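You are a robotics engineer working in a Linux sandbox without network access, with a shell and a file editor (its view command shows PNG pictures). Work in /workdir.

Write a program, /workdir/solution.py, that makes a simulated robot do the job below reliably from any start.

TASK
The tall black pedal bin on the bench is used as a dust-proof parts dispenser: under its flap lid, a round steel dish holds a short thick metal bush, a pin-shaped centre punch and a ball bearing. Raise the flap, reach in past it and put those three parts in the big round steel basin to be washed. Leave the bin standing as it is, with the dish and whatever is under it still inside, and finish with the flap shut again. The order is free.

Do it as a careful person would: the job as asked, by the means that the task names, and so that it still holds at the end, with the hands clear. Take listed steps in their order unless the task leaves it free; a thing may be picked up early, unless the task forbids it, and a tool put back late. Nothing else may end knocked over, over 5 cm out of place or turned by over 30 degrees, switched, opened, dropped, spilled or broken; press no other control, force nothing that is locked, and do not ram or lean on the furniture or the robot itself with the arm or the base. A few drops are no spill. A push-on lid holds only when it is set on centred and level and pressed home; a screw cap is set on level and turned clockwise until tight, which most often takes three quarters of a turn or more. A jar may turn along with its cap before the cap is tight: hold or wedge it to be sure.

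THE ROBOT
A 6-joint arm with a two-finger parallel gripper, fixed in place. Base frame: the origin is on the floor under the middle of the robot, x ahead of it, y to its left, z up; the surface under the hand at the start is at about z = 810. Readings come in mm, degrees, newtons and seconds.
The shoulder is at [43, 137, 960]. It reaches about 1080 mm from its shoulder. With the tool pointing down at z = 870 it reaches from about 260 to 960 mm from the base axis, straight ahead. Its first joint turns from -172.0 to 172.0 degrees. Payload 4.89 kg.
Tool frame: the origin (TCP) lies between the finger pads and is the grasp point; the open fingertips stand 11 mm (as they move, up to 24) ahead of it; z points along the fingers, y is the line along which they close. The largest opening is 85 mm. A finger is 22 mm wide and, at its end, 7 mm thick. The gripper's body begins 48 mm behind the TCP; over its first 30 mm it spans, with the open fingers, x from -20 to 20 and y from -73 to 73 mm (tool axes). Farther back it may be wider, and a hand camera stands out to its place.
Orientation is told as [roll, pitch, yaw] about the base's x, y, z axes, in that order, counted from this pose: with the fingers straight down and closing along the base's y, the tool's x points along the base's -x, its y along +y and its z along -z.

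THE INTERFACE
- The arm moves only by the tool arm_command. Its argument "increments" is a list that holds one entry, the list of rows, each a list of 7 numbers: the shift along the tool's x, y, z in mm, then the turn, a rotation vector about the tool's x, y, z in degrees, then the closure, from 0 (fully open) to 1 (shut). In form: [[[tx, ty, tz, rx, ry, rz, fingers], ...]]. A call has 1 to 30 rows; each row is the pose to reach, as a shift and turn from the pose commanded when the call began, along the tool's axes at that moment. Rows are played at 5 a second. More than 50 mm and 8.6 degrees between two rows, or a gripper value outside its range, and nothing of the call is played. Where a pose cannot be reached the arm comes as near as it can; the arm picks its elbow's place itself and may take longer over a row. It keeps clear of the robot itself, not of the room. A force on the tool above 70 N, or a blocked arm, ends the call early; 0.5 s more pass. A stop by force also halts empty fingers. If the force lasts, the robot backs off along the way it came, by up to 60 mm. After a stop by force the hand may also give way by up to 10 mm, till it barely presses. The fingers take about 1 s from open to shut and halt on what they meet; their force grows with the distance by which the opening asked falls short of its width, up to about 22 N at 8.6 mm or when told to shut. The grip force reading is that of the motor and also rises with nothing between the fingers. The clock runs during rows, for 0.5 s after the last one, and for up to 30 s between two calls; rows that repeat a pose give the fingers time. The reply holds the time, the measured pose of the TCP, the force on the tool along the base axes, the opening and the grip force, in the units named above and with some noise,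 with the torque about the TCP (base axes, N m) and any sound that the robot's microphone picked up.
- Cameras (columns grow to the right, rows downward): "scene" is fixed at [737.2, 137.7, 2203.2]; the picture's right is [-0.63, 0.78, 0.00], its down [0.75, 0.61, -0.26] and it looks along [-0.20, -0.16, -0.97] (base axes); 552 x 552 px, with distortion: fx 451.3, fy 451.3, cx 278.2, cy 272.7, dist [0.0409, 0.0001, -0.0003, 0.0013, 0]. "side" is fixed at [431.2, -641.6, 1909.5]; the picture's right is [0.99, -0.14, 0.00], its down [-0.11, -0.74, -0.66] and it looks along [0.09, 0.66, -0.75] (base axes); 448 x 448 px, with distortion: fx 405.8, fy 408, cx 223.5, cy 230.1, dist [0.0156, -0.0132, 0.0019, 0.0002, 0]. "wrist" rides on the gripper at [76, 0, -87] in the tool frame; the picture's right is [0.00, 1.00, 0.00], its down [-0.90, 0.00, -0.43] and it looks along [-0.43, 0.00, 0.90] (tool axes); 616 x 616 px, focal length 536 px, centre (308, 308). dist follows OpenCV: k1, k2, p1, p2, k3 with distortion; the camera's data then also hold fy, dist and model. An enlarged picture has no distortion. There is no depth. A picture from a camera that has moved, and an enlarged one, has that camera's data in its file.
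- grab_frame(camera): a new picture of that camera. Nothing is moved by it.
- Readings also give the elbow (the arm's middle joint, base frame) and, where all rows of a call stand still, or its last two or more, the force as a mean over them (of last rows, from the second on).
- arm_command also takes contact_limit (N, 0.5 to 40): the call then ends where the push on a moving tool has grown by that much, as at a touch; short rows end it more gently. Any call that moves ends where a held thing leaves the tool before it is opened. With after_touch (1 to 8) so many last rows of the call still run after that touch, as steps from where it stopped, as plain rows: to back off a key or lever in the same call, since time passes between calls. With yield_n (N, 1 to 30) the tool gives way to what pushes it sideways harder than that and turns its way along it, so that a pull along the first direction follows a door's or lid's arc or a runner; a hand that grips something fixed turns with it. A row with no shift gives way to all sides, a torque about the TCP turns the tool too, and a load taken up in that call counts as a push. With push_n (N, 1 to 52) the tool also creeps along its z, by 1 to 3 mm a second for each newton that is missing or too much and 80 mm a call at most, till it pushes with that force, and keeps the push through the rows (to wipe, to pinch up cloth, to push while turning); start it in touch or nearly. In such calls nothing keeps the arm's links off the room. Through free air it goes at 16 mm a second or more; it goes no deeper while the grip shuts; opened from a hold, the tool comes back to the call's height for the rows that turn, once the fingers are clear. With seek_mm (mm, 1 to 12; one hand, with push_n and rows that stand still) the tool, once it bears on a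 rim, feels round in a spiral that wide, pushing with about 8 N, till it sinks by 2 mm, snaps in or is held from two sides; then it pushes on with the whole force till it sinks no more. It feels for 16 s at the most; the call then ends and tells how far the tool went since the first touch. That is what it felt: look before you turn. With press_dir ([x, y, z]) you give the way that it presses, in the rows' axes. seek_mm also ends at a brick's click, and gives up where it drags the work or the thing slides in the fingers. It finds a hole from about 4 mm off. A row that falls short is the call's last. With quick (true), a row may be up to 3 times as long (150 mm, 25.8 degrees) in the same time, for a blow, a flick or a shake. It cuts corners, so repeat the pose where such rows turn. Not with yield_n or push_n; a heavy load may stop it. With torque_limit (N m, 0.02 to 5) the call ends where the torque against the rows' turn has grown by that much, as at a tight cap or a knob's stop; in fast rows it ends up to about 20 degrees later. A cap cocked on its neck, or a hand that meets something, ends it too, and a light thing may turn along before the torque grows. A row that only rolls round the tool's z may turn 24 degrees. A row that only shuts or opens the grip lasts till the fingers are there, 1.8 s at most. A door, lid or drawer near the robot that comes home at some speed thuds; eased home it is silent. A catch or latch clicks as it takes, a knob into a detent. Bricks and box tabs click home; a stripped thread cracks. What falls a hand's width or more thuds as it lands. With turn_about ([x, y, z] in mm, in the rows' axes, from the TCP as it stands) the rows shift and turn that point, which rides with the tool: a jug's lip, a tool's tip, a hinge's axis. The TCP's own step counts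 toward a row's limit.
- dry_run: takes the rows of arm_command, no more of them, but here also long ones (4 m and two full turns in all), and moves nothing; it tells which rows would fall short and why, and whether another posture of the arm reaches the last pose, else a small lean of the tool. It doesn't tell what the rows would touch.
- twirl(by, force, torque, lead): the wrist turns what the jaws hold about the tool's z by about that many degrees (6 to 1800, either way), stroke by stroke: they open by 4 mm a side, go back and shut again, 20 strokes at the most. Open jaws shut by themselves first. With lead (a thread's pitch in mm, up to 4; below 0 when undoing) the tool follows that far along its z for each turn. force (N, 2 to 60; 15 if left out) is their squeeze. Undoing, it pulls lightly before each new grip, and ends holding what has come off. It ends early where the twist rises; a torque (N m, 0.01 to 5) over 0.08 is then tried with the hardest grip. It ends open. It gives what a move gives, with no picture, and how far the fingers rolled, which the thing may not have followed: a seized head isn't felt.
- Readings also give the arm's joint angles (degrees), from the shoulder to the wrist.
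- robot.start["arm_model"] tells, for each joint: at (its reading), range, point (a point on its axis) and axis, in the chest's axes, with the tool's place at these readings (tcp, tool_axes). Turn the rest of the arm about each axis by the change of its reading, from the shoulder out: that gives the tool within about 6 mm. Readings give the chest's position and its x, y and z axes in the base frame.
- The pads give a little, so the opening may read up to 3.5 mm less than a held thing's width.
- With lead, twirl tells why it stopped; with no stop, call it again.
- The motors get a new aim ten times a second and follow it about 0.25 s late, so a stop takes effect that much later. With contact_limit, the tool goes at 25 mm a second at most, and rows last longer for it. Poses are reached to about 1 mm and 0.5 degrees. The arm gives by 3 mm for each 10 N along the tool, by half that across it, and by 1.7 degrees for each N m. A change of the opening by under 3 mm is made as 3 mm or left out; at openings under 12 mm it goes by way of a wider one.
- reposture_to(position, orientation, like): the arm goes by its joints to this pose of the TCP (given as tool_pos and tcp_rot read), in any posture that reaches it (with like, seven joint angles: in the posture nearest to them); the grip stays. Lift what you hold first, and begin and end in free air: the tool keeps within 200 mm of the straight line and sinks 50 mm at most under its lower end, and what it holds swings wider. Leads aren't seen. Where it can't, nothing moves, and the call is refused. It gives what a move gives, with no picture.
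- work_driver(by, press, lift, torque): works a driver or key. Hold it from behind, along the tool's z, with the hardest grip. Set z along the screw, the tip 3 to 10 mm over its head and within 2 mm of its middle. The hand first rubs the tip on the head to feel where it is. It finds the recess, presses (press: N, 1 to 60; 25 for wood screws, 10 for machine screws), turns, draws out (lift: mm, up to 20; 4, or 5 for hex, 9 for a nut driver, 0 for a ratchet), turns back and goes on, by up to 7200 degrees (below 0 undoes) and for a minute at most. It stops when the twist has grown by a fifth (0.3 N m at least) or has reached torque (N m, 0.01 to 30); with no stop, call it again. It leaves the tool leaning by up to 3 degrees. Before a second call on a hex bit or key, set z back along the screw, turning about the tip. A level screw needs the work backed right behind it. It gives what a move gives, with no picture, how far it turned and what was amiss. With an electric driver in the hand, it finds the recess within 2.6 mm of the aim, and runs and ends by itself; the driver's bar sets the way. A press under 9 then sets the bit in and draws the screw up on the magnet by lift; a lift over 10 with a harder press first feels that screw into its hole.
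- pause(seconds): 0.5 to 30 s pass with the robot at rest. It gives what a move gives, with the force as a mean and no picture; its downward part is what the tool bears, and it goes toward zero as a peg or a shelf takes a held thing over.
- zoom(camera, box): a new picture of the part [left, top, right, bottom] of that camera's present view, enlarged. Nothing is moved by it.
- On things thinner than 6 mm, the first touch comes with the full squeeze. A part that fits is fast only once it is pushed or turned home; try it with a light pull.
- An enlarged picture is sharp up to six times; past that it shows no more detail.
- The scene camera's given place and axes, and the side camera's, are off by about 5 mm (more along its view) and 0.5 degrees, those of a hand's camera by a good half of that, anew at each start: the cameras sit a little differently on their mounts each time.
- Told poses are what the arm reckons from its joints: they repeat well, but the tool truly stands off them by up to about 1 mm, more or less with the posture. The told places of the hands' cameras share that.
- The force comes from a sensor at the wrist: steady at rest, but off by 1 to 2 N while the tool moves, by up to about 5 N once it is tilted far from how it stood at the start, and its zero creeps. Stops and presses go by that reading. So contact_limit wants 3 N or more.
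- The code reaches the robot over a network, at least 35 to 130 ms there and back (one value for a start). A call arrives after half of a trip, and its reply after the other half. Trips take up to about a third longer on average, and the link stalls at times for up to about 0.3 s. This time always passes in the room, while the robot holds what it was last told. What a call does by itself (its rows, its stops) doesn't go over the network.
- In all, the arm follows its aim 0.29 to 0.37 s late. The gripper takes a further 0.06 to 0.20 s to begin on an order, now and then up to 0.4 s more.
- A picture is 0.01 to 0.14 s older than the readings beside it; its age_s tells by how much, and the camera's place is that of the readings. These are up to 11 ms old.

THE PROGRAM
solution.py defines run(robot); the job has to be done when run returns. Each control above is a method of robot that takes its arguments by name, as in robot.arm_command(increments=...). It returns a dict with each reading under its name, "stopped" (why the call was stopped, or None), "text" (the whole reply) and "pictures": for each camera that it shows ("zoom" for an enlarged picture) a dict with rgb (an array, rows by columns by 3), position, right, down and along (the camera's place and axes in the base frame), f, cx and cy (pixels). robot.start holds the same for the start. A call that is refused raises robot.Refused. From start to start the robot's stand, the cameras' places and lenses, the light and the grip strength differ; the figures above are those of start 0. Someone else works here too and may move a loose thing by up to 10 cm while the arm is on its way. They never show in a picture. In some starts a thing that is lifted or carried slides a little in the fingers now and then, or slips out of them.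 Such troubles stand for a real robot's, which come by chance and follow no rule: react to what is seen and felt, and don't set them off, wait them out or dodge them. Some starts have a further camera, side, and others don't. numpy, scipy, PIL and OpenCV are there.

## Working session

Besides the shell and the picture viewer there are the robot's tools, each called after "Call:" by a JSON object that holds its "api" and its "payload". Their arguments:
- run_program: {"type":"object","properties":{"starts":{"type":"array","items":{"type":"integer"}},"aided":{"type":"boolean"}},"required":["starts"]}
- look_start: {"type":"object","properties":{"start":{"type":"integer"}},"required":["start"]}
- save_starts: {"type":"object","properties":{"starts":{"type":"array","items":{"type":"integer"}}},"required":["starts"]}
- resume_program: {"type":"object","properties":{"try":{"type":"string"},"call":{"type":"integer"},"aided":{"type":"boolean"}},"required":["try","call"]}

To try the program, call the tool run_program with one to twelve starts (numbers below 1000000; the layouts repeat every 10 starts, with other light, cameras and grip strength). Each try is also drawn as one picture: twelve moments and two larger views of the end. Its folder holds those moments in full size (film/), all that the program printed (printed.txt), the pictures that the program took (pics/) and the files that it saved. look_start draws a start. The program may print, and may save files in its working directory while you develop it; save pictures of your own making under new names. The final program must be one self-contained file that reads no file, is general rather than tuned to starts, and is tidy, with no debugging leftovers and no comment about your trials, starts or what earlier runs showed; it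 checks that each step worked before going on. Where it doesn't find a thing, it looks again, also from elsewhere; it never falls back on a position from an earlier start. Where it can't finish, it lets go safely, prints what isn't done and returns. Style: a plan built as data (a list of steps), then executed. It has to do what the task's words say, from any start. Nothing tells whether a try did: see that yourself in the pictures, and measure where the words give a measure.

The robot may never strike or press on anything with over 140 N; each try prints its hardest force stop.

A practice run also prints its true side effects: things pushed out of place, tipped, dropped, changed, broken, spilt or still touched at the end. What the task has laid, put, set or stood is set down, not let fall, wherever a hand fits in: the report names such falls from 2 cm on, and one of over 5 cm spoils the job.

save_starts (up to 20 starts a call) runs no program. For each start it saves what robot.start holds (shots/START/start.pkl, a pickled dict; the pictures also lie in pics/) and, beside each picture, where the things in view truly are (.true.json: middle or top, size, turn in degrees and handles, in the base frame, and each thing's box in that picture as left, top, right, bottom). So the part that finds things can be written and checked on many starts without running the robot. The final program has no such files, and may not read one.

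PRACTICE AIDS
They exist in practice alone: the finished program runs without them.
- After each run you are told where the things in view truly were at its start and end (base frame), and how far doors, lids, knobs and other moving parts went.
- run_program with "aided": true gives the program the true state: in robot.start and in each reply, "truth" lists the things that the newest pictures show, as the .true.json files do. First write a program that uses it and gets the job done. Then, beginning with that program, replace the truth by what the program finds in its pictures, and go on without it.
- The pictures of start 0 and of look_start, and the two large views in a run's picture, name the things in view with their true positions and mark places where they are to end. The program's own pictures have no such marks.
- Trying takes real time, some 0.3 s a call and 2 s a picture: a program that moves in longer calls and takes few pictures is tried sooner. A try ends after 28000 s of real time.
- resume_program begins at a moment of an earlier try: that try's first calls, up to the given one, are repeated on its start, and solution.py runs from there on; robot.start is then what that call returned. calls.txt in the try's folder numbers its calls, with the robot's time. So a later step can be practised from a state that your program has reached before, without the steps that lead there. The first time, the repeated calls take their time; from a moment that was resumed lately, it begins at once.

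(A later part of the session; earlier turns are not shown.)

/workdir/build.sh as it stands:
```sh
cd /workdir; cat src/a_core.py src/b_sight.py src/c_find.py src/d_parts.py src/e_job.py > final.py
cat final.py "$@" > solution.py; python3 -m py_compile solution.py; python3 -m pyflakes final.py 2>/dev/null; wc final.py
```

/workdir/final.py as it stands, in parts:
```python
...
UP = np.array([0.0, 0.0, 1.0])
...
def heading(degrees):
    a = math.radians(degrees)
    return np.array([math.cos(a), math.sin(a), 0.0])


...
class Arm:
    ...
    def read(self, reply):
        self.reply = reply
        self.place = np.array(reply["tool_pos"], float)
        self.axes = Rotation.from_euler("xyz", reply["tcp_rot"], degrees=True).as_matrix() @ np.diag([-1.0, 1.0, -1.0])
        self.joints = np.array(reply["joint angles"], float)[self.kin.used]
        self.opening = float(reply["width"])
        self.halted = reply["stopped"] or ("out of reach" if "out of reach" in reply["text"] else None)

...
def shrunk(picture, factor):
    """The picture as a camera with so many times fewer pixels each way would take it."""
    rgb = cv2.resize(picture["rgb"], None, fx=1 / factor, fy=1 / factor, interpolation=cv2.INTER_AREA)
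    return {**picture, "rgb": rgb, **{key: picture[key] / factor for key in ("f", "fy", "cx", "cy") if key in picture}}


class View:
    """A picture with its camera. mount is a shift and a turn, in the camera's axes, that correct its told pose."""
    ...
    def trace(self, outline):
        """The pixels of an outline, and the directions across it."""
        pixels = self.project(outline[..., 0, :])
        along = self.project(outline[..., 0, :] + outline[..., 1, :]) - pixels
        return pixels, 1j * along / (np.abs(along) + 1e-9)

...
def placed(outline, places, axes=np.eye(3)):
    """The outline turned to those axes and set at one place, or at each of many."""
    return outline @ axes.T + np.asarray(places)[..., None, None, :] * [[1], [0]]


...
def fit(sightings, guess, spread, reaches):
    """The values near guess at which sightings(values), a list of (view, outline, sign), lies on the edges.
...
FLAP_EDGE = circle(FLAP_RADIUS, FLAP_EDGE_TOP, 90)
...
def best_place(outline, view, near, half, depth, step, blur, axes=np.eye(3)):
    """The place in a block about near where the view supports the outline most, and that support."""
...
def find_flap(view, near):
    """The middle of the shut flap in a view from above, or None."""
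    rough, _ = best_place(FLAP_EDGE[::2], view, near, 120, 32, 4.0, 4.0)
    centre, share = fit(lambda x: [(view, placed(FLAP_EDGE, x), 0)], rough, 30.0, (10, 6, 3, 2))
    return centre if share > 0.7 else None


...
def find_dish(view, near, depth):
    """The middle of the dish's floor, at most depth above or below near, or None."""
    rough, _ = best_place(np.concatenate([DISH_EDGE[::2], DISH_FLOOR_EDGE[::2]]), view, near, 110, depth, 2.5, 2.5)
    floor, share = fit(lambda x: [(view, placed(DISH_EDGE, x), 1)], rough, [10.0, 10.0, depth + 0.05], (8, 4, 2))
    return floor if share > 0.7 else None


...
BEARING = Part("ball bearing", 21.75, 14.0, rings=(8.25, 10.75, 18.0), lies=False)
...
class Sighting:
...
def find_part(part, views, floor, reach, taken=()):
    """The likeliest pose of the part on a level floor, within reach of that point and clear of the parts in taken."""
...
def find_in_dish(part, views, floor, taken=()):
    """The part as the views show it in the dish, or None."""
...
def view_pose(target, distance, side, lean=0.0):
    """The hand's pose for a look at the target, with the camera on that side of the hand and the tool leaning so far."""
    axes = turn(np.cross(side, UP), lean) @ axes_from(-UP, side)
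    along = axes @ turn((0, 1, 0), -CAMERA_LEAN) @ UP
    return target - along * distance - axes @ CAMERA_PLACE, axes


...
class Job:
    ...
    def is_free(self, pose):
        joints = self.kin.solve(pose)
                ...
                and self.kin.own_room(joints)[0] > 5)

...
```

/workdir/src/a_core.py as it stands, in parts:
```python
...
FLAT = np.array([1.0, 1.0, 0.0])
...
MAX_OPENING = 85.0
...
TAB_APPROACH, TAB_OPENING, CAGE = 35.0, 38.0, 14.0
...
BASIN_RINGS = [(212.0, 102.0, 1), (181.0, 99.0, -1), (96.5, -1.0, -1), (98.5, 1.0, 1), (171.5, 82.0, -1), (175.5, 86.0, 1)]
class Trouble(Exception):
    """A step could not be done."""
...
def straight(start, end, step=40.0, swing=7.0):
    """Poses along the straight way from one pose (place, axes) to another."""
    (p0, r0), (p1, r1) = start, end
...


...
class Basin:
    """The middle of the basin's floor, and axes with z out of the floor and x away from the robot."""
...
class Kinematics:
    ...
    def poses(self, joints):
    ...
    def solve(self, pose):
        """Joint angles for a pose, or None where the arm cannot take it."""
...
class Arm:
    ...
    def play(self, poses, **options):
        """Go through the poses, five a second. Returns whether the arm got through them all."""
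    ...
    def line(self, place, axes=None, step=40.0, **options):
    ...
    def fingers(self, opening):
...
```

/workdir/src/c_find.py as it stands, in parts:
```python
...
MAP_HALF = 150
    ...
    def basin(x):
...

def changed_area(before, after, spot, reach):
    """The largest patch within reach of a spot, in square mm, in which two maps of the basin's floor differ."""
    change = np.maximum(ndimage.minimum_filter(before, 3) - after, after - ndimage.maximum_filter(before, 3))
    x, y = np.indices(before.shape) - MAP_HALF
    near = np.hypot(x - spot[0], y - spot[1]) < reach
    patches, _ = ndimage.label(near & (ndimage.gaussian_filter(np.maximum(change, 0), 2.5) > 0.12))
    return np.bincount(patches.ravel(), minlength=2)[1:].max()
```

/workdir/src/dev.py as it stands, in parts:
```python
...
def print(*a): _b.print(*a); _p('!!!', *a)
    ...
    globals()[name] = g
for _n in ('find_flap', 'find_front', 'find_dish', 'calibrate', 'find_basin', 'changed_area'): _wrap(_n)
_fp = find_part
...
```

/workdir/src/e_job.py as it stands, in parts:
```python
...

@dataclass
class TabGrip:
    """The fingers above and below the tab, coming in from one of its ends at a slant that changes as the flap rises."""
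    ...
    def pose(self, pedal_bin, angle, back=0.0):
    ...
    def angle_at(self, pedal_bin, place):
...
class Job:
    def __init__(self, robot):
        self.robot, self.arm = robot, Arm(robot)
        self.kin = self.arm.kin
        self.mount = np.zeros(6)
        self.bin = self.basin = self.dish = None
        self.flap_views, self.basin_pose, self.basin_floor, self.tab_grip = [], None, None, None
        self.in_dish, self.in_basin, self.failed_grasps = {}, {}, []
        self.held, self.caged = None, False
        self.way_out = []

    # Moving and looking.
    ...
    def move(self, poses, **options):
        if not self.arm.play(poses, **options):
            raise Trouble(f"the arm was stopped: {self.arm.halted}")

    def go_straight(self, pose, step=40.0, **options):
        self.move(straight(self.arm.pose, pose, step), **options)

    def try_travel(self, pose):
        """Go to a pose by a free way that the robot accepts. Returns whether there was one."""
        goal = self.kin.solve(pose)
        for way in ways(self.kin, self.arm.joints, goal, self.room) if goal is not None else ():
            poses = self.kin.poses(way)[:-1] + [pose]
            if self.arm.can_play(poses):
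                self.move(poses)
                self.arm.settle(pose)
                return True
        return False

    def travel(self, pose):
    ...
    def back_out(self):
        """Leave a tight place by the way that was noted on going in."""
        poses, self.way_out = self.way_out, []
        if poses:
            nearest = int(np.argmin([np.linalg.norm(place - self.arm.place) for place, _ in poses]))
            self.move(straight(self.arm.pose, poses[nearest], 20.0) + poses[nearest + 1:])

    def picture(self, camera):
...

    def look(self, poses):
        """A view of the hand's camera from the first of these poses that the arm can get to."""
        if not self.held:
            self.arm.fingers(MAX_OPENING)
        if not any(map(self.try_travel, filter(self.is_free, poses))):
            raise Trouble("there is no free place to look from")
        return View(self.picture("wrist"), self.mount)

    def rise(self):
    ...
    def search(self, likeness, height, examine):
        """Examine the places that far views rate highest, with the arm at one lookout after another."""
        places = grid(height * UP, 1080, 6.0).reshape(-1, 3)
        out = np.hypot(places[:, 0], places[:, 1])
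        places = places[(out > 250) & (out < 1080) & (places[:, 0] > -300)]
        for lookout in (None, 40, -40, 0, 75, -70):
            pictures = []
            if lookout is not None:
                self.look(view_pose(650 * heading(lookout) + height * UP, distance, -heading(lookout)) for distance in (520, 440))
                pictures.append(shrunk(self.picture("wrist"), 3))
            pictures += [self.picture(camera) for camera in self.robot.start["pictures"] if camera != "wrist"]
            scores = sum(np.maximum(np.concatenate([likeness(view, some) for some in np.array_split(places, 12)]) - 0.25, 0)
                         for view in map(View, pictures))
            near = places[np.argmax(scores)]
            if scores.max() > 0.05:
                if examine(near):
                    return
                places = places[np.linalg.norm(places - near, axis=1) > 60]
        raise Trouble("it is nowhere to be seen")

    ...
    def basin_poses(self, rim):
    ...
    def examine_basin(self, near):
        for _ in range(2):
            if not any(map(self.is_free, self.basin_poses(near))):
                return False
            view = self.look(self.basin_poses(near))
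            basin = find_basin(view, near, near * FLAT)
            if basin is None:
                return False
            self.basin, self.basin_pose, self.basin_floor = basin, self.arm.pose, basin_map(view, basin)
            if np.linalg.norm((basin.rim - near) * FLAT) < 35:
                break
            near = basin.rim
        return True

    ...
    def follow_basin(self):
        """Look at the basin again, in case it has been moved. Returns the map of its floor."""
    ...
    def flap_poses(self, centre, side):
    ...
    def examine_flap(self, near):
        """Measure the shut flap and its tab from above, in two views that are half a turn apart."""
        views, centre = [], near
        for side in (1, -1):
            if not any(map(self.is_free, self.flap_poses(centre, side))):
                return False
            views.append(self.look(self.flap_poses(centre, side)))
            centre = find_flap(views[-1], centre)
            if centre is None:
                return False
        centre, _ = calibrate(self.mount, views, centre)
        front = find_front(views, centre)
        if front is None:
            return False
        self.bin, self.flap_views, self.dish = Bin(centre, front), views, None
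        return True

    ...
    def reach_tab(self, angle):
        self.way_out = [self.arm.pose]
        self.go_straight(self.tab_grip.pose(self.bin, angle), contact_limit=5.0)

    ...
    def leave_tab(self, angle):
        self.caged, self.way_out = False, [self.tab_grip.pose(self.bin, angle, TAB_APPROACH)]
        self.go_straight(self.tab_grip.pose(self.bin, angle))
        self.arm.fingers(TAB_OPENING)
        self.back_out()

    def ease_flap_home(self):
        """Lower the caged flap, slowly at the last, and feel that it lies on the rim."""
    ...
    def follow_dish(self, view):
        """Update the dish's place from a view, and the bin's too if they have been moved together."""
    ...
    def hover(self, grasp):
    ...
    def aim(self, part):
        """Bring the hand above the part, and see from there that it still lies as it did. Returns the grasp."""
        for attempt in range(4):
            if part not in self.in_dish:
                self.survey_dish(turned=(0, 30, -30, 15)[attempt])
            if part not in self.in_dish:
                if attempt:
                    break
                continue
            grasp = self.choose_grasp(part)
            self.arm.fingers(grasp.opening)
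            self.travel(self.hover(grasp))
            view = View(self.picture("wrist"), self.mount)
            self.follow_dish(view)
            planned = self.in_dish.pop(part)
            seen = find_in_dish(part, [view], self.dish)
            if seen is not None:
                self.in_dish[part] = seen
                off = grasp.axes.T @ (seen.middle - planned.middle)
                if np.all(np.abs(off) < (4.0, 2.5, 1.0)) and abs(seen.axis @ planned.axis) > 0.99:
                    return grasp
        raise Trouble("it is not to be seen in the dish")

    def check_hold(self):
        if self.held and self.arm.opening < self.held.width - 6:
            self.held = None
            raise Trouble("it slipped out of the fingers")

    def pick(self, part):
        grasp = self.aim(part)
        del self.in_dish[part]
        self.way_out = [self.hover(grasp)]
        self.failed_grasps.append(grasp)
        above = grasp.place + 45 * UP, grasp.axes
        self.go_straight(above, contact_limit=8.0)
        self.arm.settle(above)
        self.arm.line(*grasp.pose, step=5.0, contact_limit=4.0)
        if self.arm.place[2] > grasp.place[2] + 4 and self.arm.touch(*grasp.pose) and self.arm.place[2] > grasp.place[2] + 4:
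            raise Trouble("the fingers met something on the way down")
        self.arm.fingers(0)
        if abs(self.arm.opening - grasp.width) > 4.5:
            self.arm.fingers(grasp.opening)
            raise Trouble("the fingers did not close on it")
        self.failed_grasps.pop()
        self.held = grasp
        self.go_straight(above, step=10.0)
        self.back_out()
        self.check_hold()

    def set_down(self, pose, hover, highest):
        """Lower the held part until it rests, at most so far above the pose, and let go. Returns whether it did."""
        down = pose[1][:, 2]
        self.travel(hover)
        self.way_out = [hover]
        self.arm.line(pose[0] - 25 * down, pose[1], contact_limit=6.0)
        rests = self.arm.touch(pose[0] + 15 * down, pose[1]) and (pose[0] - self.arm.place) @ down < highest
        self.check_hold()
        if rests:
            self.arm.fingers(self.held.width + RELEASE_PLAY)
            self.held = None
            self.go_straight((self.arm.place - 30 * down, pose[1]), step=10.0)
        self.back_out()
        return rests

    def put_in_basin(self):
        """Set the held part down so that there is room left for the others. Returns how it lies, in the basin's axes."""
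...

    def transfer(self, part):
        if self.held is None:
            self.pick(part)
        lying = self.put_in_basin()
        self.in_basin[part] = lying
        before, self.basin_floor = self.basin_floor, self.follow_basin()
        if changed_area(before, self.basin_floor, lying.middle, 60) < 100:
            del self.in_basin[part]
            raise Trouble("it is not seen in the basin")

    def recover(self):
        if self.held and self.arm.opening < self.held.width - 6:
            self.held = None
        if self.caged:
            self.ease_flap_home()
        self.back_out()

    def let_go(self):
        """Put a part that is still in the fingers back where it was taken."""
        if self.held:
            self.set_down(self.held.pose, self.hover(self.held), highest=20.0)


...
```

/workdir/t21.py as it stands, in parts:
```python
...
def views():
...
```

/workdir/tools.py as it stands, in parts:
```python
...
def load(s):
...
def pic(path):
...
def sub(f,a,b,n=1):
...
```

View /workdir/tmp_a.png

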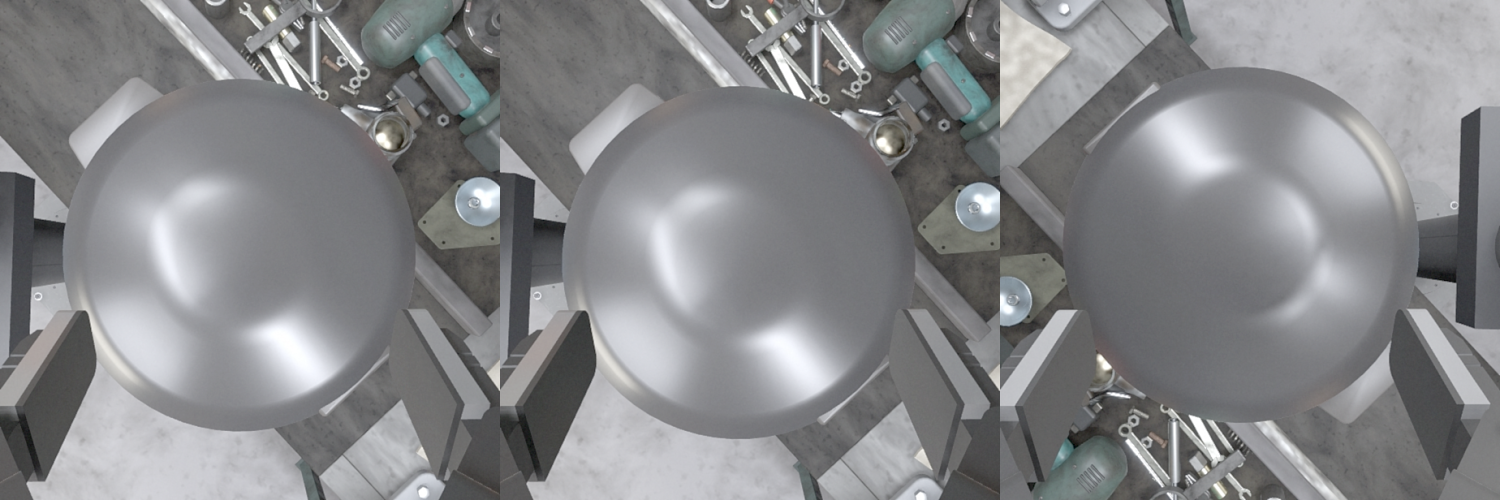

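```bash
cd /workdir && cat > t_flap.py <<'EOF'
import glob, json, sys, numpy as np
from tools import *
import final as F
from multiprocessing import Pool
BINS={0:(480,-310),1:(523,15),2:(430,-360)}
LAY={0:0,3:0,6:0,1:1,4:1,7:1,9:1,2:2,5:2,8:2}
def one(d):
    s=int(d.split('start')[1]); out=[]
    for p in sorted(glob.glob(d+'/pics/*_wrist.png')):
        c=pic(p)
        if c['along'][2]>-0.995 or not 1440<c['position'][2]<1500: continue
        v=F.View(c); near=np.r_[c['position'][:2],1161.]
        rough,sc=F.best_place(F.FLAP_EDGE[::2], v, near, 120, 32, 4.0, 4.0)
        centre, share = F.fit(lambda x: [(v, F.placed(F.FLAP_EDGE, x), 0)], rough, 30.0, (10, 6, 3, 2))
        out.append((p.split('/')[-1][:3],round(float(sc),2),round(float(share),2),centre.round().tolist()))
    return d,out
if __name__=='__main__':
    with Pool(8) as P:
        for d,o in P.map(one,sorted(glob.glob('runs/01[238]_start*'))): print(d,o)
EOF
python3 t_flap.py
```

```text
runs/012_start20 [('017', 0.57, 0.86, [482.0, -310.0, 1158.0]), ('022', 0.53, 0.84, [478.0, -311.0, 1158.0]), ('186', 0.6, 0.84, [478.0, -311.0, 1158.0])]
runs/012_start21 [('014', 0.6, 0.87, [526.0, 16.0, 1162.0]), ('020', 0.67, 0.9, [522.0, 12.0, 1161.0]), ('177', 0.71, 0.86, [522.0, 13.0, 1162.0])]
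runs/012_start22 [('015', 0.59, 0.92, [432.0, -355.0, 1160.0]), ('020', 0.69, 0.92, [428.0, -364.0, 1160.0]), ('185', 0.6, 0.9, [428.0, -364.0, 1160.0])]
runs/013_start23 [('015', 0.6, 0.9, [480.0, -312.0, 1160.0]), ('020', 0.67, 0.9, [479.0, -308.0, 1159.0]), ('186', 0.67, 0.92, [478.0, -308.0, 1160.0])]
runs/013_start24 [('014', 0.66, 0.91, [527.0, 17.0, 1156.0]), ('018', 0.66, 0.88, [522.0, 10.0, 1156.0]), ('174', 0.65, 0.87, [522.0, 10.0, 1156.0])]
runs/013_start25 [('015', 0.6, 0.93, [429.0, -361.0, 1165.0]), ('019', 0.7, 0.92, [430.0, -357.0, 1165.0]), ('040', 0.63, 0.87, [429.0, -361.0, 1165.0]), ('044', 0.65, 0.88, [430.0, -357.0, 1165.0]), ('062', 0.58, 0.88, [429.0, -361.0, 1165.0]), ('066', 0.63, 0.9, [430.0, -357.0, 1165.0]), ('087', 0.6, 0.89, [430.0, -357.0, 1165.0])]
runs/013_start26 [('015', 0.62, 0.83, [479.0, -310.0, 1156.0]), ('019', 0.62, 0.81, [481.0, -310.0, 1156.0]), ('177', 0.68, 0.87, [481.0, -310.0, 1156.0])]
runs/013_start27 [('014', 0.66, 0.81, [523.0, 14.0, 1161.0]), ('018', 0.7, 0.86, [523.0, 14.0, 1162.0]), ('180', 0.69, 0.82, [522.0, 14.0, 1161.0])]
runs/013_start28 [('015', 0.6, 0.86, [427.0, -359.0, 1162.0]), ('020', 0.61, 0.89, [433.0, -363.0, 1162.0]), ('185', 0.55, 0.84, [433.0, -363.0, 1162.0])]
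runs/018_start25 [('015', 0.6, 0.87, [429.0, -361.0, 1165.0]), ('019', 0.65, 0.91, [430.0, -357.0, 1165.0]), ('182', 0.59, 0.91, [430.0, -357.0, 1165.0])]
runs/018_start29 [('013', 0.64, 0.92, [522.0, 16.0, 1156.0]), ('017', 0.61, 0.83, [523.0, 11.0, 1156.0]), ('175', 0.64, 0.84, [522.0, 11.0, 1156.0])]
runs/018_start30 [('016', 0.7, 0.88, [477.0, -307.0, 1161.0]), ('021', 0.66, 0.92, [483.0, -314.0, 1161.0]), ('177', 0.71, 0.93, [483.0, -314.0, 1161.0])]
runs/018_start31 [('016', 0.56, 0.88, [521.0, 15.0, 1158.0]), ('021', 0.56, 0.8, [525.0, 13.0, 1158.0]), ('194', 0.53, 0.81, [525.0, 13.0, 1158.0])]
runs/018_start32 [('016', 0.62, 0.86, [433.0, -357.0, 1155.0]), ('022', 0.62, 0.84, [425.0, -361.0, 1155.0]), ('186', 0.66, 0.84, [425.0, -361.0, 1155.0])]
runs/018_start33 [('015', 0.61, 0.84, [478.0, -310.0, 1157.0]), ('019', 0.64, 0.87, [480.0, -308.0, 1157.0]), ('186', 0.59, 0.87, [480.0, -308.0, 1157.0])]
runs/018_start34 [('015', 0.6, 0.88, [520.0, 16.0, 1158.0]), ('021', 0.59, 0.87, [520.0, 16.0, 1158.0]), ('025', 0.59, 0.89, [526.0, 13.0, 1158.0]), ('195', 0.56, 0.82, [526.0, 13.0, 1158.0])]
runs/018_start35 [('017', 0.54, 0.79, [434.0, -362.0, 1157.0]), ('022', 0.65, 0.88, [428.0, -359.0, 1157.0]), ('182', 0.62, 0.82, [428.0, -358.0, 1157.0])]
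runs/018_start36 [('017', 0.57, 0.9, [478.0, -309.0, 1159.0]), ('023', 0.61, 0.88, [481.0, -309.0, 1159.0]), ('183', 0.61, 0.93, [480.0, -310.0, 1159.0])]
runs/018_start37 [('017', 0.55, 0.88, [520.0, 12.0, 1160.0]), ('021', 0.65, 0.91, [527.0, 18.0, 1160.0]), ('186', 0.69, 0.92, [527.0, 18.0, 1161.0])]
runs/018_start38 [('014', 0.55, 0.88, [434.0, -358.0, 1158.0]), ('019', 0.6, 0.87, [426.0, -364.0, 1157.0]), ('184', 0.61, 0.87, [427.0, -364.0, 1158.0])]
runs/018_start39 [('017', 0.56, 0.84, [523.0, 20.0, 1163.0]), ('022', 0.61, 0.87, [524.0, 10.0, 1163.0]), ('192', 0.64, 0.81, [524.0, 10.0, 1163.0])]
```

```bash
cd /workdir && cat > t_flap2.py <<'EOF'
import glob, json, sys, numpy as np
from tools import *
import final as F
from multiprocessing import Pool
def one(d):
    s=int(d.split('start')[1]); out=[]; rng=np.random.default_rng(s); n=0
    for p in sorted(glob.glob(d+'/pics/*_wrist.png')):
        c=pic(p)
        if c['along'][2]>-0.995 or not 1440<c['position'][2]<1500: continue
        v=F.View(c)
        for k in range(12):
            near=np.r_[c['position'][:2],1161.]+rng.uniform(-4,4,3)*[1,1,0]; n+=1
            rough,sc=F.best_place(F.FLAP_EDGE[::2], v, near, 120, 32, 4.0, 4.0)
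            centre, share = F.fit(lambda x: [(v, F.placed(F.FLAP_EDGE, x), 0)], rough, 30.0, (10, 6, 3, 2))
            if F.find_flap(v,near) is None or abs(centre[2]-1160)>8: out.append((p.split('/')[-1][:3],rough.round().tolist(),round(float(sc),2),round(float(share),2),centre.round().tolist()))
    return d,n,out
if __name__=='__main__':
    with Pool(8) as P:
        for d,n,o in P.map(one,sorted(glob.glob('runs/01[238]_start*'))): print(d,n,len(o),o[:3])
EOF
nproc; time python3 t_flap2.py
```

```text
2
runs/012_start20 36 0 []
runs/012_start21 36 0 []
runs/012_start22 36 0 []
runs/013_start23 36 0 []
runs/013_start24 36 0 []
runs/013_start25 84 0 []
runs/013_start26 36 0 []
runs/013_start27 36 0 []
runs/013_start28 36 0 []
runs/018_start25 36 0 []
runs/018_start29 36 0 []
runs/018_start30 36 0 []
runs/018_start31 36 1 [('021', [524.0, 23.0, 1137.0], 0.5, 0.41, [525.0, 23.0, 1137.0])]
runs/018_start32 36 0 []
runs/018_start33 36 0 []
runs/018_start34 48 13 [('015', [520.0, 26.0, 1137.0], 0.59, 0.43, [519.0, 26.0, 1137.0]), ('015', [519.0, 26.0, 1137.0], 0.57, 0.44, [518.0, 26.0, 1137.0]), ('015', [520.0, 26.0, 1137.0], 0.58, 0.46, [519.0, 26.0, 1137.0])]
runs/018_start35 36 0 []
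runs/018_start36 36 1 [('017', [485.0, -303.0, 1137.0], 0.52, 0.43, [486.0, -302.0, 1139.0])]
runs/018_start37 36 1 [('186', [526.0, 28.0, 1137.0], 0.57, 0.44, [527.0, 28.0, 1139.0])]
runs/018_start38 36 1 [('014', [439.0, -349.0, 1137.0], 0.54, 0.52, [442.0, -350.0, 1137.0])]
runs/018_start39 36 0 []
real	3m12.369s
user	5m50.318s
sys	0m15.318s
```

```bash
cd /workdir && python3 - <<'EOF'
from tools import *
sub('src/c_find.py','''    rough, _ = best_place(FLAP_EDGE[::2], view, near, 120, 32, 4.0, 4.0)
    centre, share = fit(lambda x: [(view, placed(FLAP_EDGE, x), 0)], rough, 30.0, (10, 6, 3, 2))
''','''    guesses = [best_place(FLAP_EDGE[::2], view, near + rise * UP, 120, 8, 4.0, 4.0)[0] for rise in (-24, 0, 24)]
    fits = [fit(lambda x: [(view, placed(FLAP_EDGE, x), 0)], guess, 30.0, (10, 6, 3, 2)) for guess in guesses]
    centre, share = max(fits, key=lambda f: f[1])
''')
EOF
sh build.sh src/dev.py
cat > t_look.py <<'EOF'
from tools import *
import final as F
class R: pass
for s in (0,1,2):
    r=R(); r.start=load(s); j=F.Job(r)
    for h in (950,1161):
        for lo in (40,-40,0,75,-70):
            print(s,h,lo,[[int(j.is_free(F.view_pose(rad*F.heading(lo)+h*F.UP,d,-F.heading(lo),lean))) for d in (520,440,360)] for rad,lean in ((650,0),(560,0),(650,-15),(650,12))])
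    break
EOF
python3 t_look.py
sed -i "s#runs/01\[238\]_start\*#runs/018_start3[14678]#; s/range(12)/range(6)/" t_flap2.py
python3 - <<'EOF'
s=open('/workdir/t_flap2.py').read()
a=s.index('            rough,sc'); b=s.index('    return d,n')
s=s[:a]+"            ce=F.find_flap(v,near)\n            if ce is None or abs(ce[2]-1160)>8: out.append((p,ce))\n"+s[b:]
open('/workdir/t_flap2.py','w').write(s)
EOF
time python3 t_flap2.py
```

```text
 1336  7474 62486 final.py
0 950 40 [[1, 1, 0], [1, 1, 0], [1, 1, 0], [0, 1, 0]]
0 950 -40 [[1, 1, 0], [1, 1, 0], [1, 1, 0], [0, 1, 0]]
0 950 0 [[1, 1, 0], [1, 1, 0], [1, 1, 0], [1, 1, 0]]
0 950 75 [[1, 1, 0], [1, 1, 0], [0, 0, 0], [0, 1, 0]]
0 950 -70 [[0, 1, 0], [0, 0, 0], [0, 1, 0], [0, 1, 0]]
0 1161 40 [[0, 0, 1], [0, 1, 1], [1, 1, 1], [0, 0, 0]]
0 1161 -40 [[0, 0, 1], [0, 1, 1], [1, 1, 1], [0, 0, 0]]
0 1161 0 [[0, 0, 1], [0, 1, 1], [1, 1, 1], [0, 0, 0]]
0 1161 75 [[0, 0, 0], [0, 0, 1], [1, 1, 1], [0, 0, 0]]
0 1161 -70 [[0, 0, 0], [0, 0, 0], [0, 0, 0], [0, 0, 0]]
runs/018_start31 18 0 []
runs/018_start34 24 0 []
runs/018_start36 18 0 []
runs/018_start37 18 0 []
runs/018_start38 18 0 []
real	0m16.793s
user	0m25.630s
sys	0m2.328s
```

```bash
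cd /workdir && cp -r src src_018 && python3 - <<'EOF'
from tools import *
f='src/e_job.py'
sub(f,'''        self.held, self.caged = None, False
        self.way_out = []
''','''        self.held, self.caged = None, False
        self.way_out = self.lost_at = None
''')
sub(f,'''        if not self.arm.play(poses, **options):
            raise Trouble(f"the arm was stopped: {self.arm.halted}")
''','''        if not self.arm.play(poses, **options):
            why = self.arm.halted
            self.arm.read(self.robot.pause(seconds=1.0))
            self.check_hold()
            raise Trouble(f"the arm was stopped: {why}")
''')
sub(f,'''        goal = self.kin.solve(pose)
        for way in''','''        goal, self.way_out = self.kin.solve(pose), None
        for way in''')
sub(f,'''        """Leave a tight place by the way that was noted on going in."""
        poses, self.way_out = self.way_out, []
        if poses:
            nearest = int(np.argmin([np.linalg.norm(place - self.arm.place) for place, _ in poses]))
            self.move(straight(self.arm.pose, poses[nearest], 20.0) + poses[nearest + 1:])
''','''        """Leave a tight place for the pose that was noted on going in."""
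        if self.way_out is not None:
            self.go_straight(self.way_out, step=20.0)
            self.way_out = None
''')
sub(f,'''    def look(self, poses):
        """A view of the hand's camera from the first of these poses that the arm can get to."""
        if not self.held:
            self.arm.fingers(MAX_OPENING)
        if not any(map(self.try_travel, filter(self.is_free, poses))):
            raise Trouble("there is no free place to look from")
        return View(self.picture("wrist"), self.mount)
''','''    def hand_view(self):
        return View(self.picture("wrist"), self.mount)

    def stand_at(self, poses):
        """Go to the first of these poses that the arm can get to. Returns whether there was one."""
        if not self.held:
            self.arm.fingers(MAX_OPENING)
        return any(map(self.try_travel, filter(self.is_free, poses)))

    def look(self, poses):
        if not self.stand_at(poses):
            raise Trouble("there is no free place to look from")
        return self.hand_view()
''')
sub(f,'''        for lookout in (None, 40, -40, 0, 75, -70):
            pictures = []
            if lookout is not None:
                self.look(view_pose(650 * heading(lookout) + height * UP, distance, -heading(lookout)) for distance in (520, 440))
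                pictures.append(shrunk(self.picture("wrist"), 3))
            pictures += [self.picture(camera) for camera in self.robot.start["pictures"] if camera != "wrist"]
''','''        for lookout in (None, 40, -40, 0, 75, -60):
            pictures = []
            if lookout is not None and self.stand_at(lookout_poses(lookout, height)):
                pictures.append(shrunk(self.picture("wrist"), 3))
            pictures += [self.picture(camera) for camera in self.robot.start["pictures"] if camera != "wrist"]
''')
sub(f,'''@dataclass
class TabGrip:''','''def lookout_poses(way, height):
    return [view_pose(650 * heading(way) + height * UP, distance, -heading(way), lean)
            for distance in (520, 440, 360) for lean in (0, -15)]


@dataclass
class TabGrip:''')
sub(f,'''            if not any(map(self.is_free, self.basin_poses(near))):
                return False
            view = self.look(self.basin_poses(near))
''','''            if not self.stand_at(self.basin_poses(near)):
                return False
            view = self.hand_view()
''')
sub(f,'''            if not any(map(self.is_free, self.flap_poses(centre, side))):
                return False
            views.append(self.look(self.flap_poses(centre, side)))
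''','''            if not self.stand_at(self.flap_poses(centre, side)):
                return False
            views.append(self.hand_view())
''')
sub(f,'self.way_out = [self.arm.pose]','self.way_out = self.arm.pose')
sub(f,'False, [self.tab_grip.pose(self.bin, angle, TAB_APPROACH)]','False, self.tab_grip.pose(self.bin, angle, TAB_APPROACH)')
sub(f,'self.way_out = [self.hover(grasp)]','self.way_out = self.hover(grasp)')
sub(f,'self.way_out = [hover]','self.way_out = hover')
sub(f,'''            view = View(self.picture("wrist"), self.mount)
            self.follow_dish(view)''','''            view = self.hand_view()
            self.follow_dish(view)''')
sub(f,'''            self.held = None
            raise Trouble("it slipped out of the fingers")''','''            self.held, self.lost_at = None, self.arm.place
            raise Trouble("it slipped out of the fingers")''')
sub(f,'''    def transfer(self, part):
        if self.held is None:
            self.pick(part)
        lying = self.put_in_basin()
        self.in_basin[part] = lying
        before, self.basin_floor = self.basin_floor, self.follow_basin()
        if changed_area(before, self.basin_floor, lying.middle, 60) < 100:
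            del self.in_basin[part]
            raise Trouble("it is not seen in the basin")

    def recover(self):
        if self.held and self.arm.opening < self.held.width - 6:
            self.held = None
        if self.caged:
            self.ease_flap_home()
        self.back_out()
''','''    def see_newcomer(self, near, reach):
        """Where the basin's floor shows a thing, within reach of a place in its axes, that it did not show before."""
        before, self.basin_floor = self.basin_floor, self.follow_basin()
        return changed_patch(before, self.basin_floor, near, reach)

    def fell_into_basin(self, part):
        """Whether the part, if it has just slipped out above the basin, is seen to lie in it."""
        lost_at, self.lost_at = self.lost_at, None
        if lost_at is None or np.linalg.norm((lost_at - self.basin.rim) * FLAT) > BASIN_RINGS[0][0]:
            return False
        place = self.see_newcomer(np.zeros(3), MAP_HALF)
        if place is not None:
            self.in_basin[part] = Sighting(part, place + part.radius * UP, UP)
        return place is not None

    def transfer(self, part):
        if self.fell_into_basin(part):
            return
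        if self.held is None:
            self.pick(part)
        lying = self.put_in_basin()
        if self.see_newcomer(lying.middle, 60) is None:
            raise Trouble("it is not seen in the basin")
        self.in_basin[part] = lying

    def recover(self):
        """Get the hand clear after a step has failed."""
        try:
            if self.caged:
                self.ease_flap_home()
        finally:
            if self.caged:
                self.leave_tab(self.tab_grip.angle_at(self.bin, self.arm.place))
            self.back_out()
''')
sub(f,'''        """Put a part that is still in the fingers back where it was taken."""
''','''        """Put a part that is still in the fingers back where it was taken."""
        self.lost_at = None
''')
sub('src/c_find.py','''def changed_area(before, after, spot, reach):
    """The largest patch within reach of a spot, in square mm, in which two maps of the basin's floor differ."""''',
'''def changed_patch(before, after, spot, reach):
    """The middle of the largest patch within reach of a spot in which two maps of the basin's floor differ, or None."""''')
sub('src/c_find.py','''    return np.bincount(patches.ravel(), minlength=2)[1:].max()
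''','''    patch = patches == 1 + np.argmax(np.bincount(patches.ravel(), minlength=2)[1:])
    return np.array([x[patch].mean(), y[patch].mean(), 0.0]) if patch.sum() > 100 else None
''')
sub('src/dev.py',"'changed_area'","'changed_patch'")
EOF
sh build.sh src/dev.py; ls shots | wc -l; for s in $(ls shots | sort -n); do [ -f shots/$s/pics/000_side.png ] || echo noside $s; done; for d in runs/01[238]_start*; do [ -f $d/pics/000_side.png ] || echo noside $d; done; cat summ.py
```

```text
 1368  7606 63684 final.py
20
import sys,glob,re
for d in sorted(glob.glob(f'runs/{sys.argv[1]}_start*'),key=lambda d:int(d.split('start')[1])):
    try: t=open(d+'/trace.txt').read()
    except FileNotFoundError: continue
    sc={p:re.findall(r'find_part %s .* ([\d.]+)\n'%p,t) for p in ('bush','ball bearing','centre punch')}
    print(d[5:],re.findall(r'slants=(\(.*?\))',t)[:1],'rest',re.findall(r'above plan by (\S+)',t),'area',re.findall(r'changed_area (\d+)',t),'sc',[' '.join(v) for v in sc.values()],'tab',[round(float(x),1) for x in re.findall(r'feel_tab .* ([\d.]+)\n',t)],'ref',t.count('REFUSED'),re.findall(r'SOUND (.*)',t),re.findall(r'!!! (.*)',t)[:-1])
```

```bash
cd /workdir && cat > t_fp.py <<'EOF'
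import glob, re, numpy as np
from tools import *
import final as F
from multiprocessing import Pool
def one(d):
    t=open(d+'/trace.txt').read()
    fl=np.array([float(x) for x in re.findall(r'calibrate .*array\(\[(.*?)\]\)\)',t)[-1].split(',')])
    out=[]
    ps=[p for p in sorted(glob.glob(d+'/pics/*_wrist.png'))]
    cs=[(p,pic(p)) for p in ps]
    cs=[(p,c) for p,c in cs if 1300<c['position'][2]<1325 and np.linalg.norm(c['position'][:2]-fl[:2])<160]
    for p,c in cs[-2:]:
        v=F.View(c); floor=F.find_dish(v,fl,0)
        if floor is None: continue
        r=[]
        for part in F.PARTS:
            F.find_in_dish(part,[v],floor)
            s=F.find_part(part,[v],floor,F.DISH_FLOOR_RADIUS+3-part.radius)
            r.append(round(float(s.score),2))
        out.append(r)
    return d,out
if __name__=='__main__':
    with Pool(2) as P:
        for d,o in P.map(one,sorted(glob.glob('runs/018_start*'))): print(d,o)
EOF
time python3 t_fp.py
```

```text
runs/018_start25 []
runs/018_start29 []
runs/018_start30 [[0.34, 0.15, 0.68], [0.2, 0.11, 0.27]]
runs/018_start31 []
runs/018_start32 []
runs/018_start33 []
runs/018_start34 []
runs/018_start35 []
runs/018_start36 [[0.37, 0.14, 0.65]]
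runs/018_start37 [[0.3, 0.13, 0.57], [0.19, 0.14, 0.23]]
runs/018_start38 []
runs/018_start39 [[0.33, 0.09, 0.62], [0.16, 0.09, 0.22]]
real	0m20.082s
user	0m32.203s
sys	0m0.985s
```

```bash
cd /workdir && python3 - <<'EOF'
s=open('t_fp.py').read()
s=s.replace("1300<c['position'][2]<1325","1290<c['position'][2]<1330").replace("fl=np.array([float(x) for x in re.findall(r'calibrate .*array\\(\\[(.*?)\\]\\)\\)',t)[-1].split(',')])","fl=np.array([float(x) for x in re.findall(r'find_dish \\[(.*?)\\]',t)[-1].split()])")
s=s.replace("cs[-2:]","cs[-4:]").replace("v=F.View(c); floor=F.find_dish(v,fl,0)","v=F.View(c); floor=F.find_dish(v,fl,8)").replace("out.append(r)","out.append((p[-13:-10],r))")
open('t_fp.py','w').write(s)
EOF
time python3 t_fp.py
```

```text
runs/018_start25 [('056', [0.62, 0.78, 0.49]), ('092', [0.34, 0.73, 0.56]), ('127', [0.31, 0.12, 0.64]), ('161', [0.19, 0.1, 0.24])]
runs/018_start29 [('054', [0.72, 0.82, 0.51]), ('090', [0.32, 0.76, 0.57]), ('123', [0.34, 0.14, 0.6]), ('156', [0.28, 0.11, 0.26])]
runs/018_start30 [('059', [0.7, 0.79, 0.55]), ('093', [0.41, 0.75, 0.58]), ('125', [0.36, 0.13, 0.69]), ('159', [0.2, 0.11, 0.27])]
runs/018_start31 [('065', [0.58, 0.75, 0.5]), ('102', [0.29, 0.74, 0.49]), ('140', [0.33, 0.1, 0.61]), ('172', [0.14, 0.08, 0.24])]
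runs/018_start32 [('059', [0.62, 0.78, 0.53]), ('097', [0.34, 0.68, 0.61]), ('132', [0.32, 0.12, 0.68]), ('164', [0.18, 0.11, 0.25])]
runs/018_start33 [('056', [0.64, 0.8, 0.53]), ('095', [0.3, 0.77, 0.6]), ('132', [0.32, 0.11, 0.67]), ('166', [0.15, 0.08, 0.25])]
runs/018_start34 [('066', [0.67, 0.83, 0.56]), ('106', [0.35, 0.74, 0.55]), ('139', [0.35, 0.11, 0.6]), ('175', [0.2, 0.12, 0.25])]
runs/018_start35 [('061', [0.61, 0.77, 0.53]), ('098', [0.36, 0.71, 0.61]), ('128', [0.35, 0.11, 0.66]), ('161', [0.2, 0.11, 0.23])]
runs/018_start36 [('060', [0.74, 0.82, 0.58]), ('097', [0.34, 0.8, 0.67]), ('130', [0.34, 0.13, 0.68]), ('163', [0.22, 0.13, 0.27])]
runs/018_start37 [('064', [0.66, 0.76, 0.52]), ('101', [0.28, 0.69, 0.56]), ('135', [0.32, 0.14, 0.59]), ('166', [0.19, 0.14, 0.27])]
runs/018_start38 [('060', [0.66, 0.82, 0.52]), ('096', [0.38, 0.71, 0.61]), ('131', [0.35, 0.13, 0.65]), ('164', [0.25, 0.14, 0.3])]
runs/018_start39 [('059', [0.48, 0.71, 0.4]), ('100', [0.28, 0.67, 0.52]), ('137', [0.33, 0.09, 0.59]), ('170', [0.17, 0.1, 0.22])]
real	1m35.456s
user	3m2.505s
sys	0m2.626s
```

```bash
cd /workdir && cat > src/dev_drop.py <<'EOF'

_dropped = set()
_bo = Job.back_out
def _back(self):
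    if self.held and self.held.sighting.part not in _dropped:
        _dropped.add(self.held.sighting.part)
        self.arm.line(self.arm.place + 20 * UP)
        self.arm.fingers(self.held.width + 8); self.arm.fingers(0)
        self.check_hold()
    _bo(self)
Job.back_out = _back
EOF
sh build.sh src/dev.py src/dev_drop.py
```

```text
 1368  7606 63684 final.py
```

Call:
{"api": "run_program", "payload": {"starts": [30,31,32]}}

```text
start 30: the program ran to its end; ended at 416 s after 225 calls; force stops 0; side effects: none; picture: runs/019_start30/film.png
truly, at the start (base frame, mm): pedal bin lid middle [480.0, -309.0, 1173.0], turned to -0.0 degrees (shut 0.0, open 94.0); steel basin middle [833.0, 262.0, 904.0], turned -90.0 degrees
truly, at the end (base frame, mm): pedal bin lid middle [480.0, -309.0, 1173.0], turned to -0.0 degrees (shut 0.0, open 94.0); swing arm bush middle [914.0, 215.0, 888.0], turned 3.0 degrees; steel basin middle [833.0, 261.0, 904.0], turned -90.0 degrees; centre punch middle [920.0, 273.0, 876.0], turned -137.0 degrees; ball bearing middle [908.0, 335.0, 874.0], turned 171.0 degrees
truly, parts that move: pedal bin lid turns from 0 (shut) to 94 (open) degrees: -0 at the start, -0 to 94 on the way, -0 at the end; choke lever turns from 0 (shut) to 60 (open) degrees: -0 at the start, -0 to -0 on the way, -0 at the end; pedal turns from 0 (shut) to 6 (open) degrees: -0 at the start, -0 to -0 on the way, -0 at the end; pliers arm turns from 0 (shut) to 30 (open) degrees: 0 at the start, 0 to 0 on the way, 0 at the end
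put the bush in the basin: it slipped out of the fingers
put the ball bearing in the basin: it slipped out of the fingers
put the centre punch in the basin: it slipped out of the fingers
The three parts are in the basin and the flap is shut.

start 31: the program ran to its end; ended at 430 s after 233 calls; force stops 0; side effects: none; picture: runs/019_start31/film.png
truly, at the start (base frame, mm): pedal bin lid middle [523.0, 15.0, 1173.0], turned to -0.0 degrees (shut 0.0, open 94.0); steel basin middle [369.0, 668.0, 904.0], turned -45.0 degrees; pedal bin middle [523.0, 14.0, 982.0], turned -135.0 degrees; pedal middle [417.0, 120.0, 849.0], turned to -0.0 degrees (shut 0.0, open 6.0)
truly, at the end (base frame, mm): pedal bin lid middle [523.0, 15.0, 1173.0], turned to -0.0 degrees (shut 0.0, open 94.0); swing arm bush middle [459.0, 694.0, 888.0], turned 33.0 degrees; steel basin middle [368.0, 668.0, 904.0], turned -45.0 degrees; centre punch middle [368.0, 771.0, 873.0], turned 36.0 degrees; ball bearing middle [421.0, 758.0, 878.0], turned -171.0 degrees
truly, parts that move: pedal bin lid turns from 0 (shut) to 94 (open) degrees: -0 at the start, -0 to 94 on the way, -0 at the end; pedal turns from 0 (shut) to 6 (open) degrees: -0 at the start, -0 to -0 on the way, -0 at the end; choke lever turns from 0 (shut) to 60 (open) degrees: -0 at the start, -0 to -0 on the way, -0 at the end; pliers arm turns from 0 (shut) to 30 (open) degrees: 0 at the start, 0 to 0 on the way, 0 at the end
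put the bush in the basin: it slipped out of the fingers
put the ball bearing in the basin: it slipped out of the fingers
put the centre punch in the basin: it slipped out of the fingers
The three parts are in the basin and the flap is shut.

start 32: the program ran to its end; ended at 428 s after 245 calls; force stops 0; side effects: none; picture: runs/019_start32/film.png
truly, at the start (base frame, mm): pedal bin lid middle [430.0, -359.0, 1173.0], turned to -0.0 degrees (shut 0.0, open 94.0); steel basin middle [783.0, 212.0, 904.0], turned -90.0 degrees; parts brush middle [786.0, 132.0, 914.0], turned -106.0 degrees; float bowl middle [725.0, 167.0, 856.0], turned -70.0 degrees; carburettor middle [747.0, 265.0, 892.0], turned 0.0 degrees; choke lever middle [779.0, 288.0, 918.0], turned to -0.0 degrees (shut 0.0, open 60.0)
truly, at the end (base frame, mm): pedal bin lid middle [430.0, -359.0, 1173.0], turned to -0.0 degrees (shut 0.0, open 94.0); swing arm bush middle [875.0, 180.0, 890.0], turned 6.0 degrees; steel basin middle [779.0, 212.0, 903.0], turned -90.0 degrees; centre punch middle [842.0, 295.0, 871.0], turned -10.0 degrees; ball bearing middle [877.0, 255.0, 877.0], turned 142.0 degrees
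truly, parts that move: pedal bin lid turns from 0 (shut) to 94 (open) degrees: -0 at the start, -0 to 94 on the way, -0 at the end; choke lever turns from 0 (shut) to 60 (open) degrees: -0 at the start, -0 to -0 on the way, -0 at the end; pedal turns from 0 (shut) to 6 (open) degrees: -0 at the start, -0 to -0 on the way, -0 at the end
put the bush in the basin: it slipped out of the fingers
put the ball bearing in the basin: it slipped out of the fingers
put the centre punch in the basin: it slipped out of the fingers
The three parts are in the basin and the flap is shut.
```

```bash
cd /workdir && cat > src/dev_odd.py <<'EOF'

_once = set()
_run = run
def run(robot):
    robot.start["pictures"].pop("side", None)
    _run(robot)
_eb = Job.examine_flap
def _ef(self, near):
    r = _eb(self, near)
    if r and 'bin' not in _once:
        _once.add('bin'); self.bin.centre = self.bin.centre + 55 * self.bin.front + 45 * self.bin.axis
    return r
Job.examine_flap = _ef
_ebs = Job.examine_basin
def _es(self, near):
    r = _ebs(self, near)
    if r and 'basin' not in _once:
        _once.add('basin'); d = np.array([-60.0, 70.0, 0.0])
        self.basin = Basin(self.basin.floor + d, self.basin.axes); self.basin_pose = (self.basin_pose[0] + d, self.basin_pose[1])
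    return r
Job.examine_basin = _es
_sd2 = Job.set_down
def _set2(self, pose, hover, highest):
    if self.held.sighting.part is BEARING and 'drop' not in _once:
        _once.add('drop'); self.travel(hover); self.way_out = hover
        self.arm.line(pose[0] - 40 * pose[1][:, 2], pose[1])
        self.arm.fingers(self.held.width + 8); self.arm.fingers(0); self.check_hold()
    return _sd2(self, pose, hover, highest)
Job.set_down = _set2
EOF
sh build.sh src/dev.py src/dev_odd.py
```

```text
 1368  7606 63684 final.py
```

Call:
{"api": "run_program", "payload": {"starts": [33,34,35]}}

```text
start 33: the program ran to its end; ended at 320 s after 169 calls; force stops 0; side effects: ball bearing was let fall 4 cm into its place; picture: runs/020_start33/film.png
truly, at the start (base frame, mm): pedal bin lid middle [480.0, -309.0, 1173.0], turned to -0.0 degrees (shut 0.0, open 94.0); steel basin middle [833.0, 262.0, 904.0], turned -90.0 degrees
truly, at the end (base frame, mm): pedal bin lid middle [480.0, -309.0, 1173.0], turned to -0.0 degrees (shut 0.0, open 94.0); swing arm bush middle [915.0, 221.0, 888.0], turned -22.0 degrees; steel basin middle [833.0, 262.0, 904.0], turned -90.0 degrees; centre punch middle [920.0, 281.0, 876.0], turned -137.0 degrees; ball bearing middle [894.0, 338.0, 871.0], turned 168.0 degrees
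truly, parts that move: pedal bin lid turns from 0 (shut) to 94 (open) degrees: -0 at the start, -0 to 94 on the way, -0 at the end; choke lever turns from 0 (shut) to 60 (open) degrees: -0 at the start, -0 to -0 on the way, -0 at the end; pedal turns from 0 (shut) to 6 (open) degrees: -0 at the start, -0 to -0 on the way, -0 at the end; pliers arm turns from 0 (shut) to 30 (open) degrees: 0 at the start, 0 to 0 on the way, 0 at the end
raise the flap: the fingers do not find the tab
put the ball bearing in the basin: it slipped out of the fingers
The three parts are in the basin and the flap is shut.

start 34: the program ran to its end; ended at 355 s after 292 calls; force stops 0; side effects: ball bearing was let fall 3 cm into its place; picture: runs/020_start34/film.png
truly, at the start (base frame, mm): pedal bin lid middle [523.0, 15.0, 1173.0], turned to -0.0 degrees (shut 0.0, open 94.0); steel basin middle [369.0, 668.0, 904.0], turned -45.0 degrees; pedal bin middle [523.0, 14.0, 982.0], turned -135.0 degrees; pedal middle [417.0, 120.0, 849.0], turned to -0.0 degrees (shut 0.0, open 6.0)
truly, at the end (base frame, mm): pedal bin lid middle [523.0, 15.0, 1173.0], turned to -0.0 degrees (shut 0.0, open 94.0); swing arm bush middle [458.0, 698.0, 889.0], turned 23.0 degrees; steel basin middle [368.0, 668.0, 904.0], turned -45.0 degrees; centre punch middle [354.0, 756.0, 870.0], turned -93.0 degrees; ball bearing middle [416.0, 758.0, 878.0], turned -169.0 degrees
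truly, parts that move: pedal bin lid turns from 0 (shut) to 94 (open) degrees: -0 at the start, -0 to 94 on the way, -0 at the end; pedal turns from 0 (shut) to 6 (open) degrees: -0 at the start, -0 to -0 on the way, -0 at the end; choke lever turns from 0 (shut) to 60 (open) degrees: -0 at the start, -0 to -0 on the way, -0 at the end; pliers arm turns from 0 (shut) to 30 (open) degrees: 0 at the start, 0 to 0 on the way, 0 at the end
raise the flap: the fingers do not find the tab
put the ball bearing in the basin: it slipped out of the fingers
The three parts are in the basin and the flap is shut.

start 35: the program ran to its end; ended at 320 s after 170 calls; force stops 0; side effects: ball bearing was let fall 4 cm into its place; picture: runs/020_start35/film.png
truly, at the start (base frame, mm): pedal bin lid middle [430.0, -359.0, 1173.0], turned to -0.0 degrees (shut 0.0, open 94.0); steel basin middle [783.0, 212.0, 904.0], turned -90.0 degrees; parts brush middle [786.0, 132.0, 914.0], turned -106.0 degrees; float bowl middle [725.0, 167.0, 856.0], turned -70.0 degrees; carburettor middle [747.0, 265.0, 892.0], turned 0.0 degrees; choke lever middle [779.0, 288.0, 918.0], turned to -0.0 degrees (shut 0.0, open 60.0)
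truly, at the end (base frame, mm): pedal bin lid middle [430.0, -359.0, 1173.0], turned to -0.0 degrees (shut 0.0, open 94.0); swing arm bush middle [866.0, 167.0, 888.0], turned -22.0 degrees; steel basin middle [783.0, 212.0, 904.0], turned -90.0 degrees; centre punch middle [836.0, 283.0, 870.0], turned -139.0 degrees; ball bearing middle [879.0, 248.0, 877.0], turned 143.0 degrees
truly, parts that move: pedal bin lid turns from 0 (shut) to 94 (open) degrees: -0 at the start, -0 to 94 on the way, -0 at the end; choke lever turns from 0 (shut) to 60 (open) degrees: -0 at the start, -0 to -0 on the way, -0 at the end; pedal turns from 0 (shut) to 6 (open) degrees: -0 at the start, -0 to -0 on the way, -0 at the end; pliers arm turns from 0 (shut) to 30 (open) degrees: 0 at the start, 0 to 0 on the way, 0 at the end
raise the flap: the fingers do not find the tab
put the ball bearing in the basin: it slipped out of the fingers
The three parts are in the basin and the flap is shut.
```

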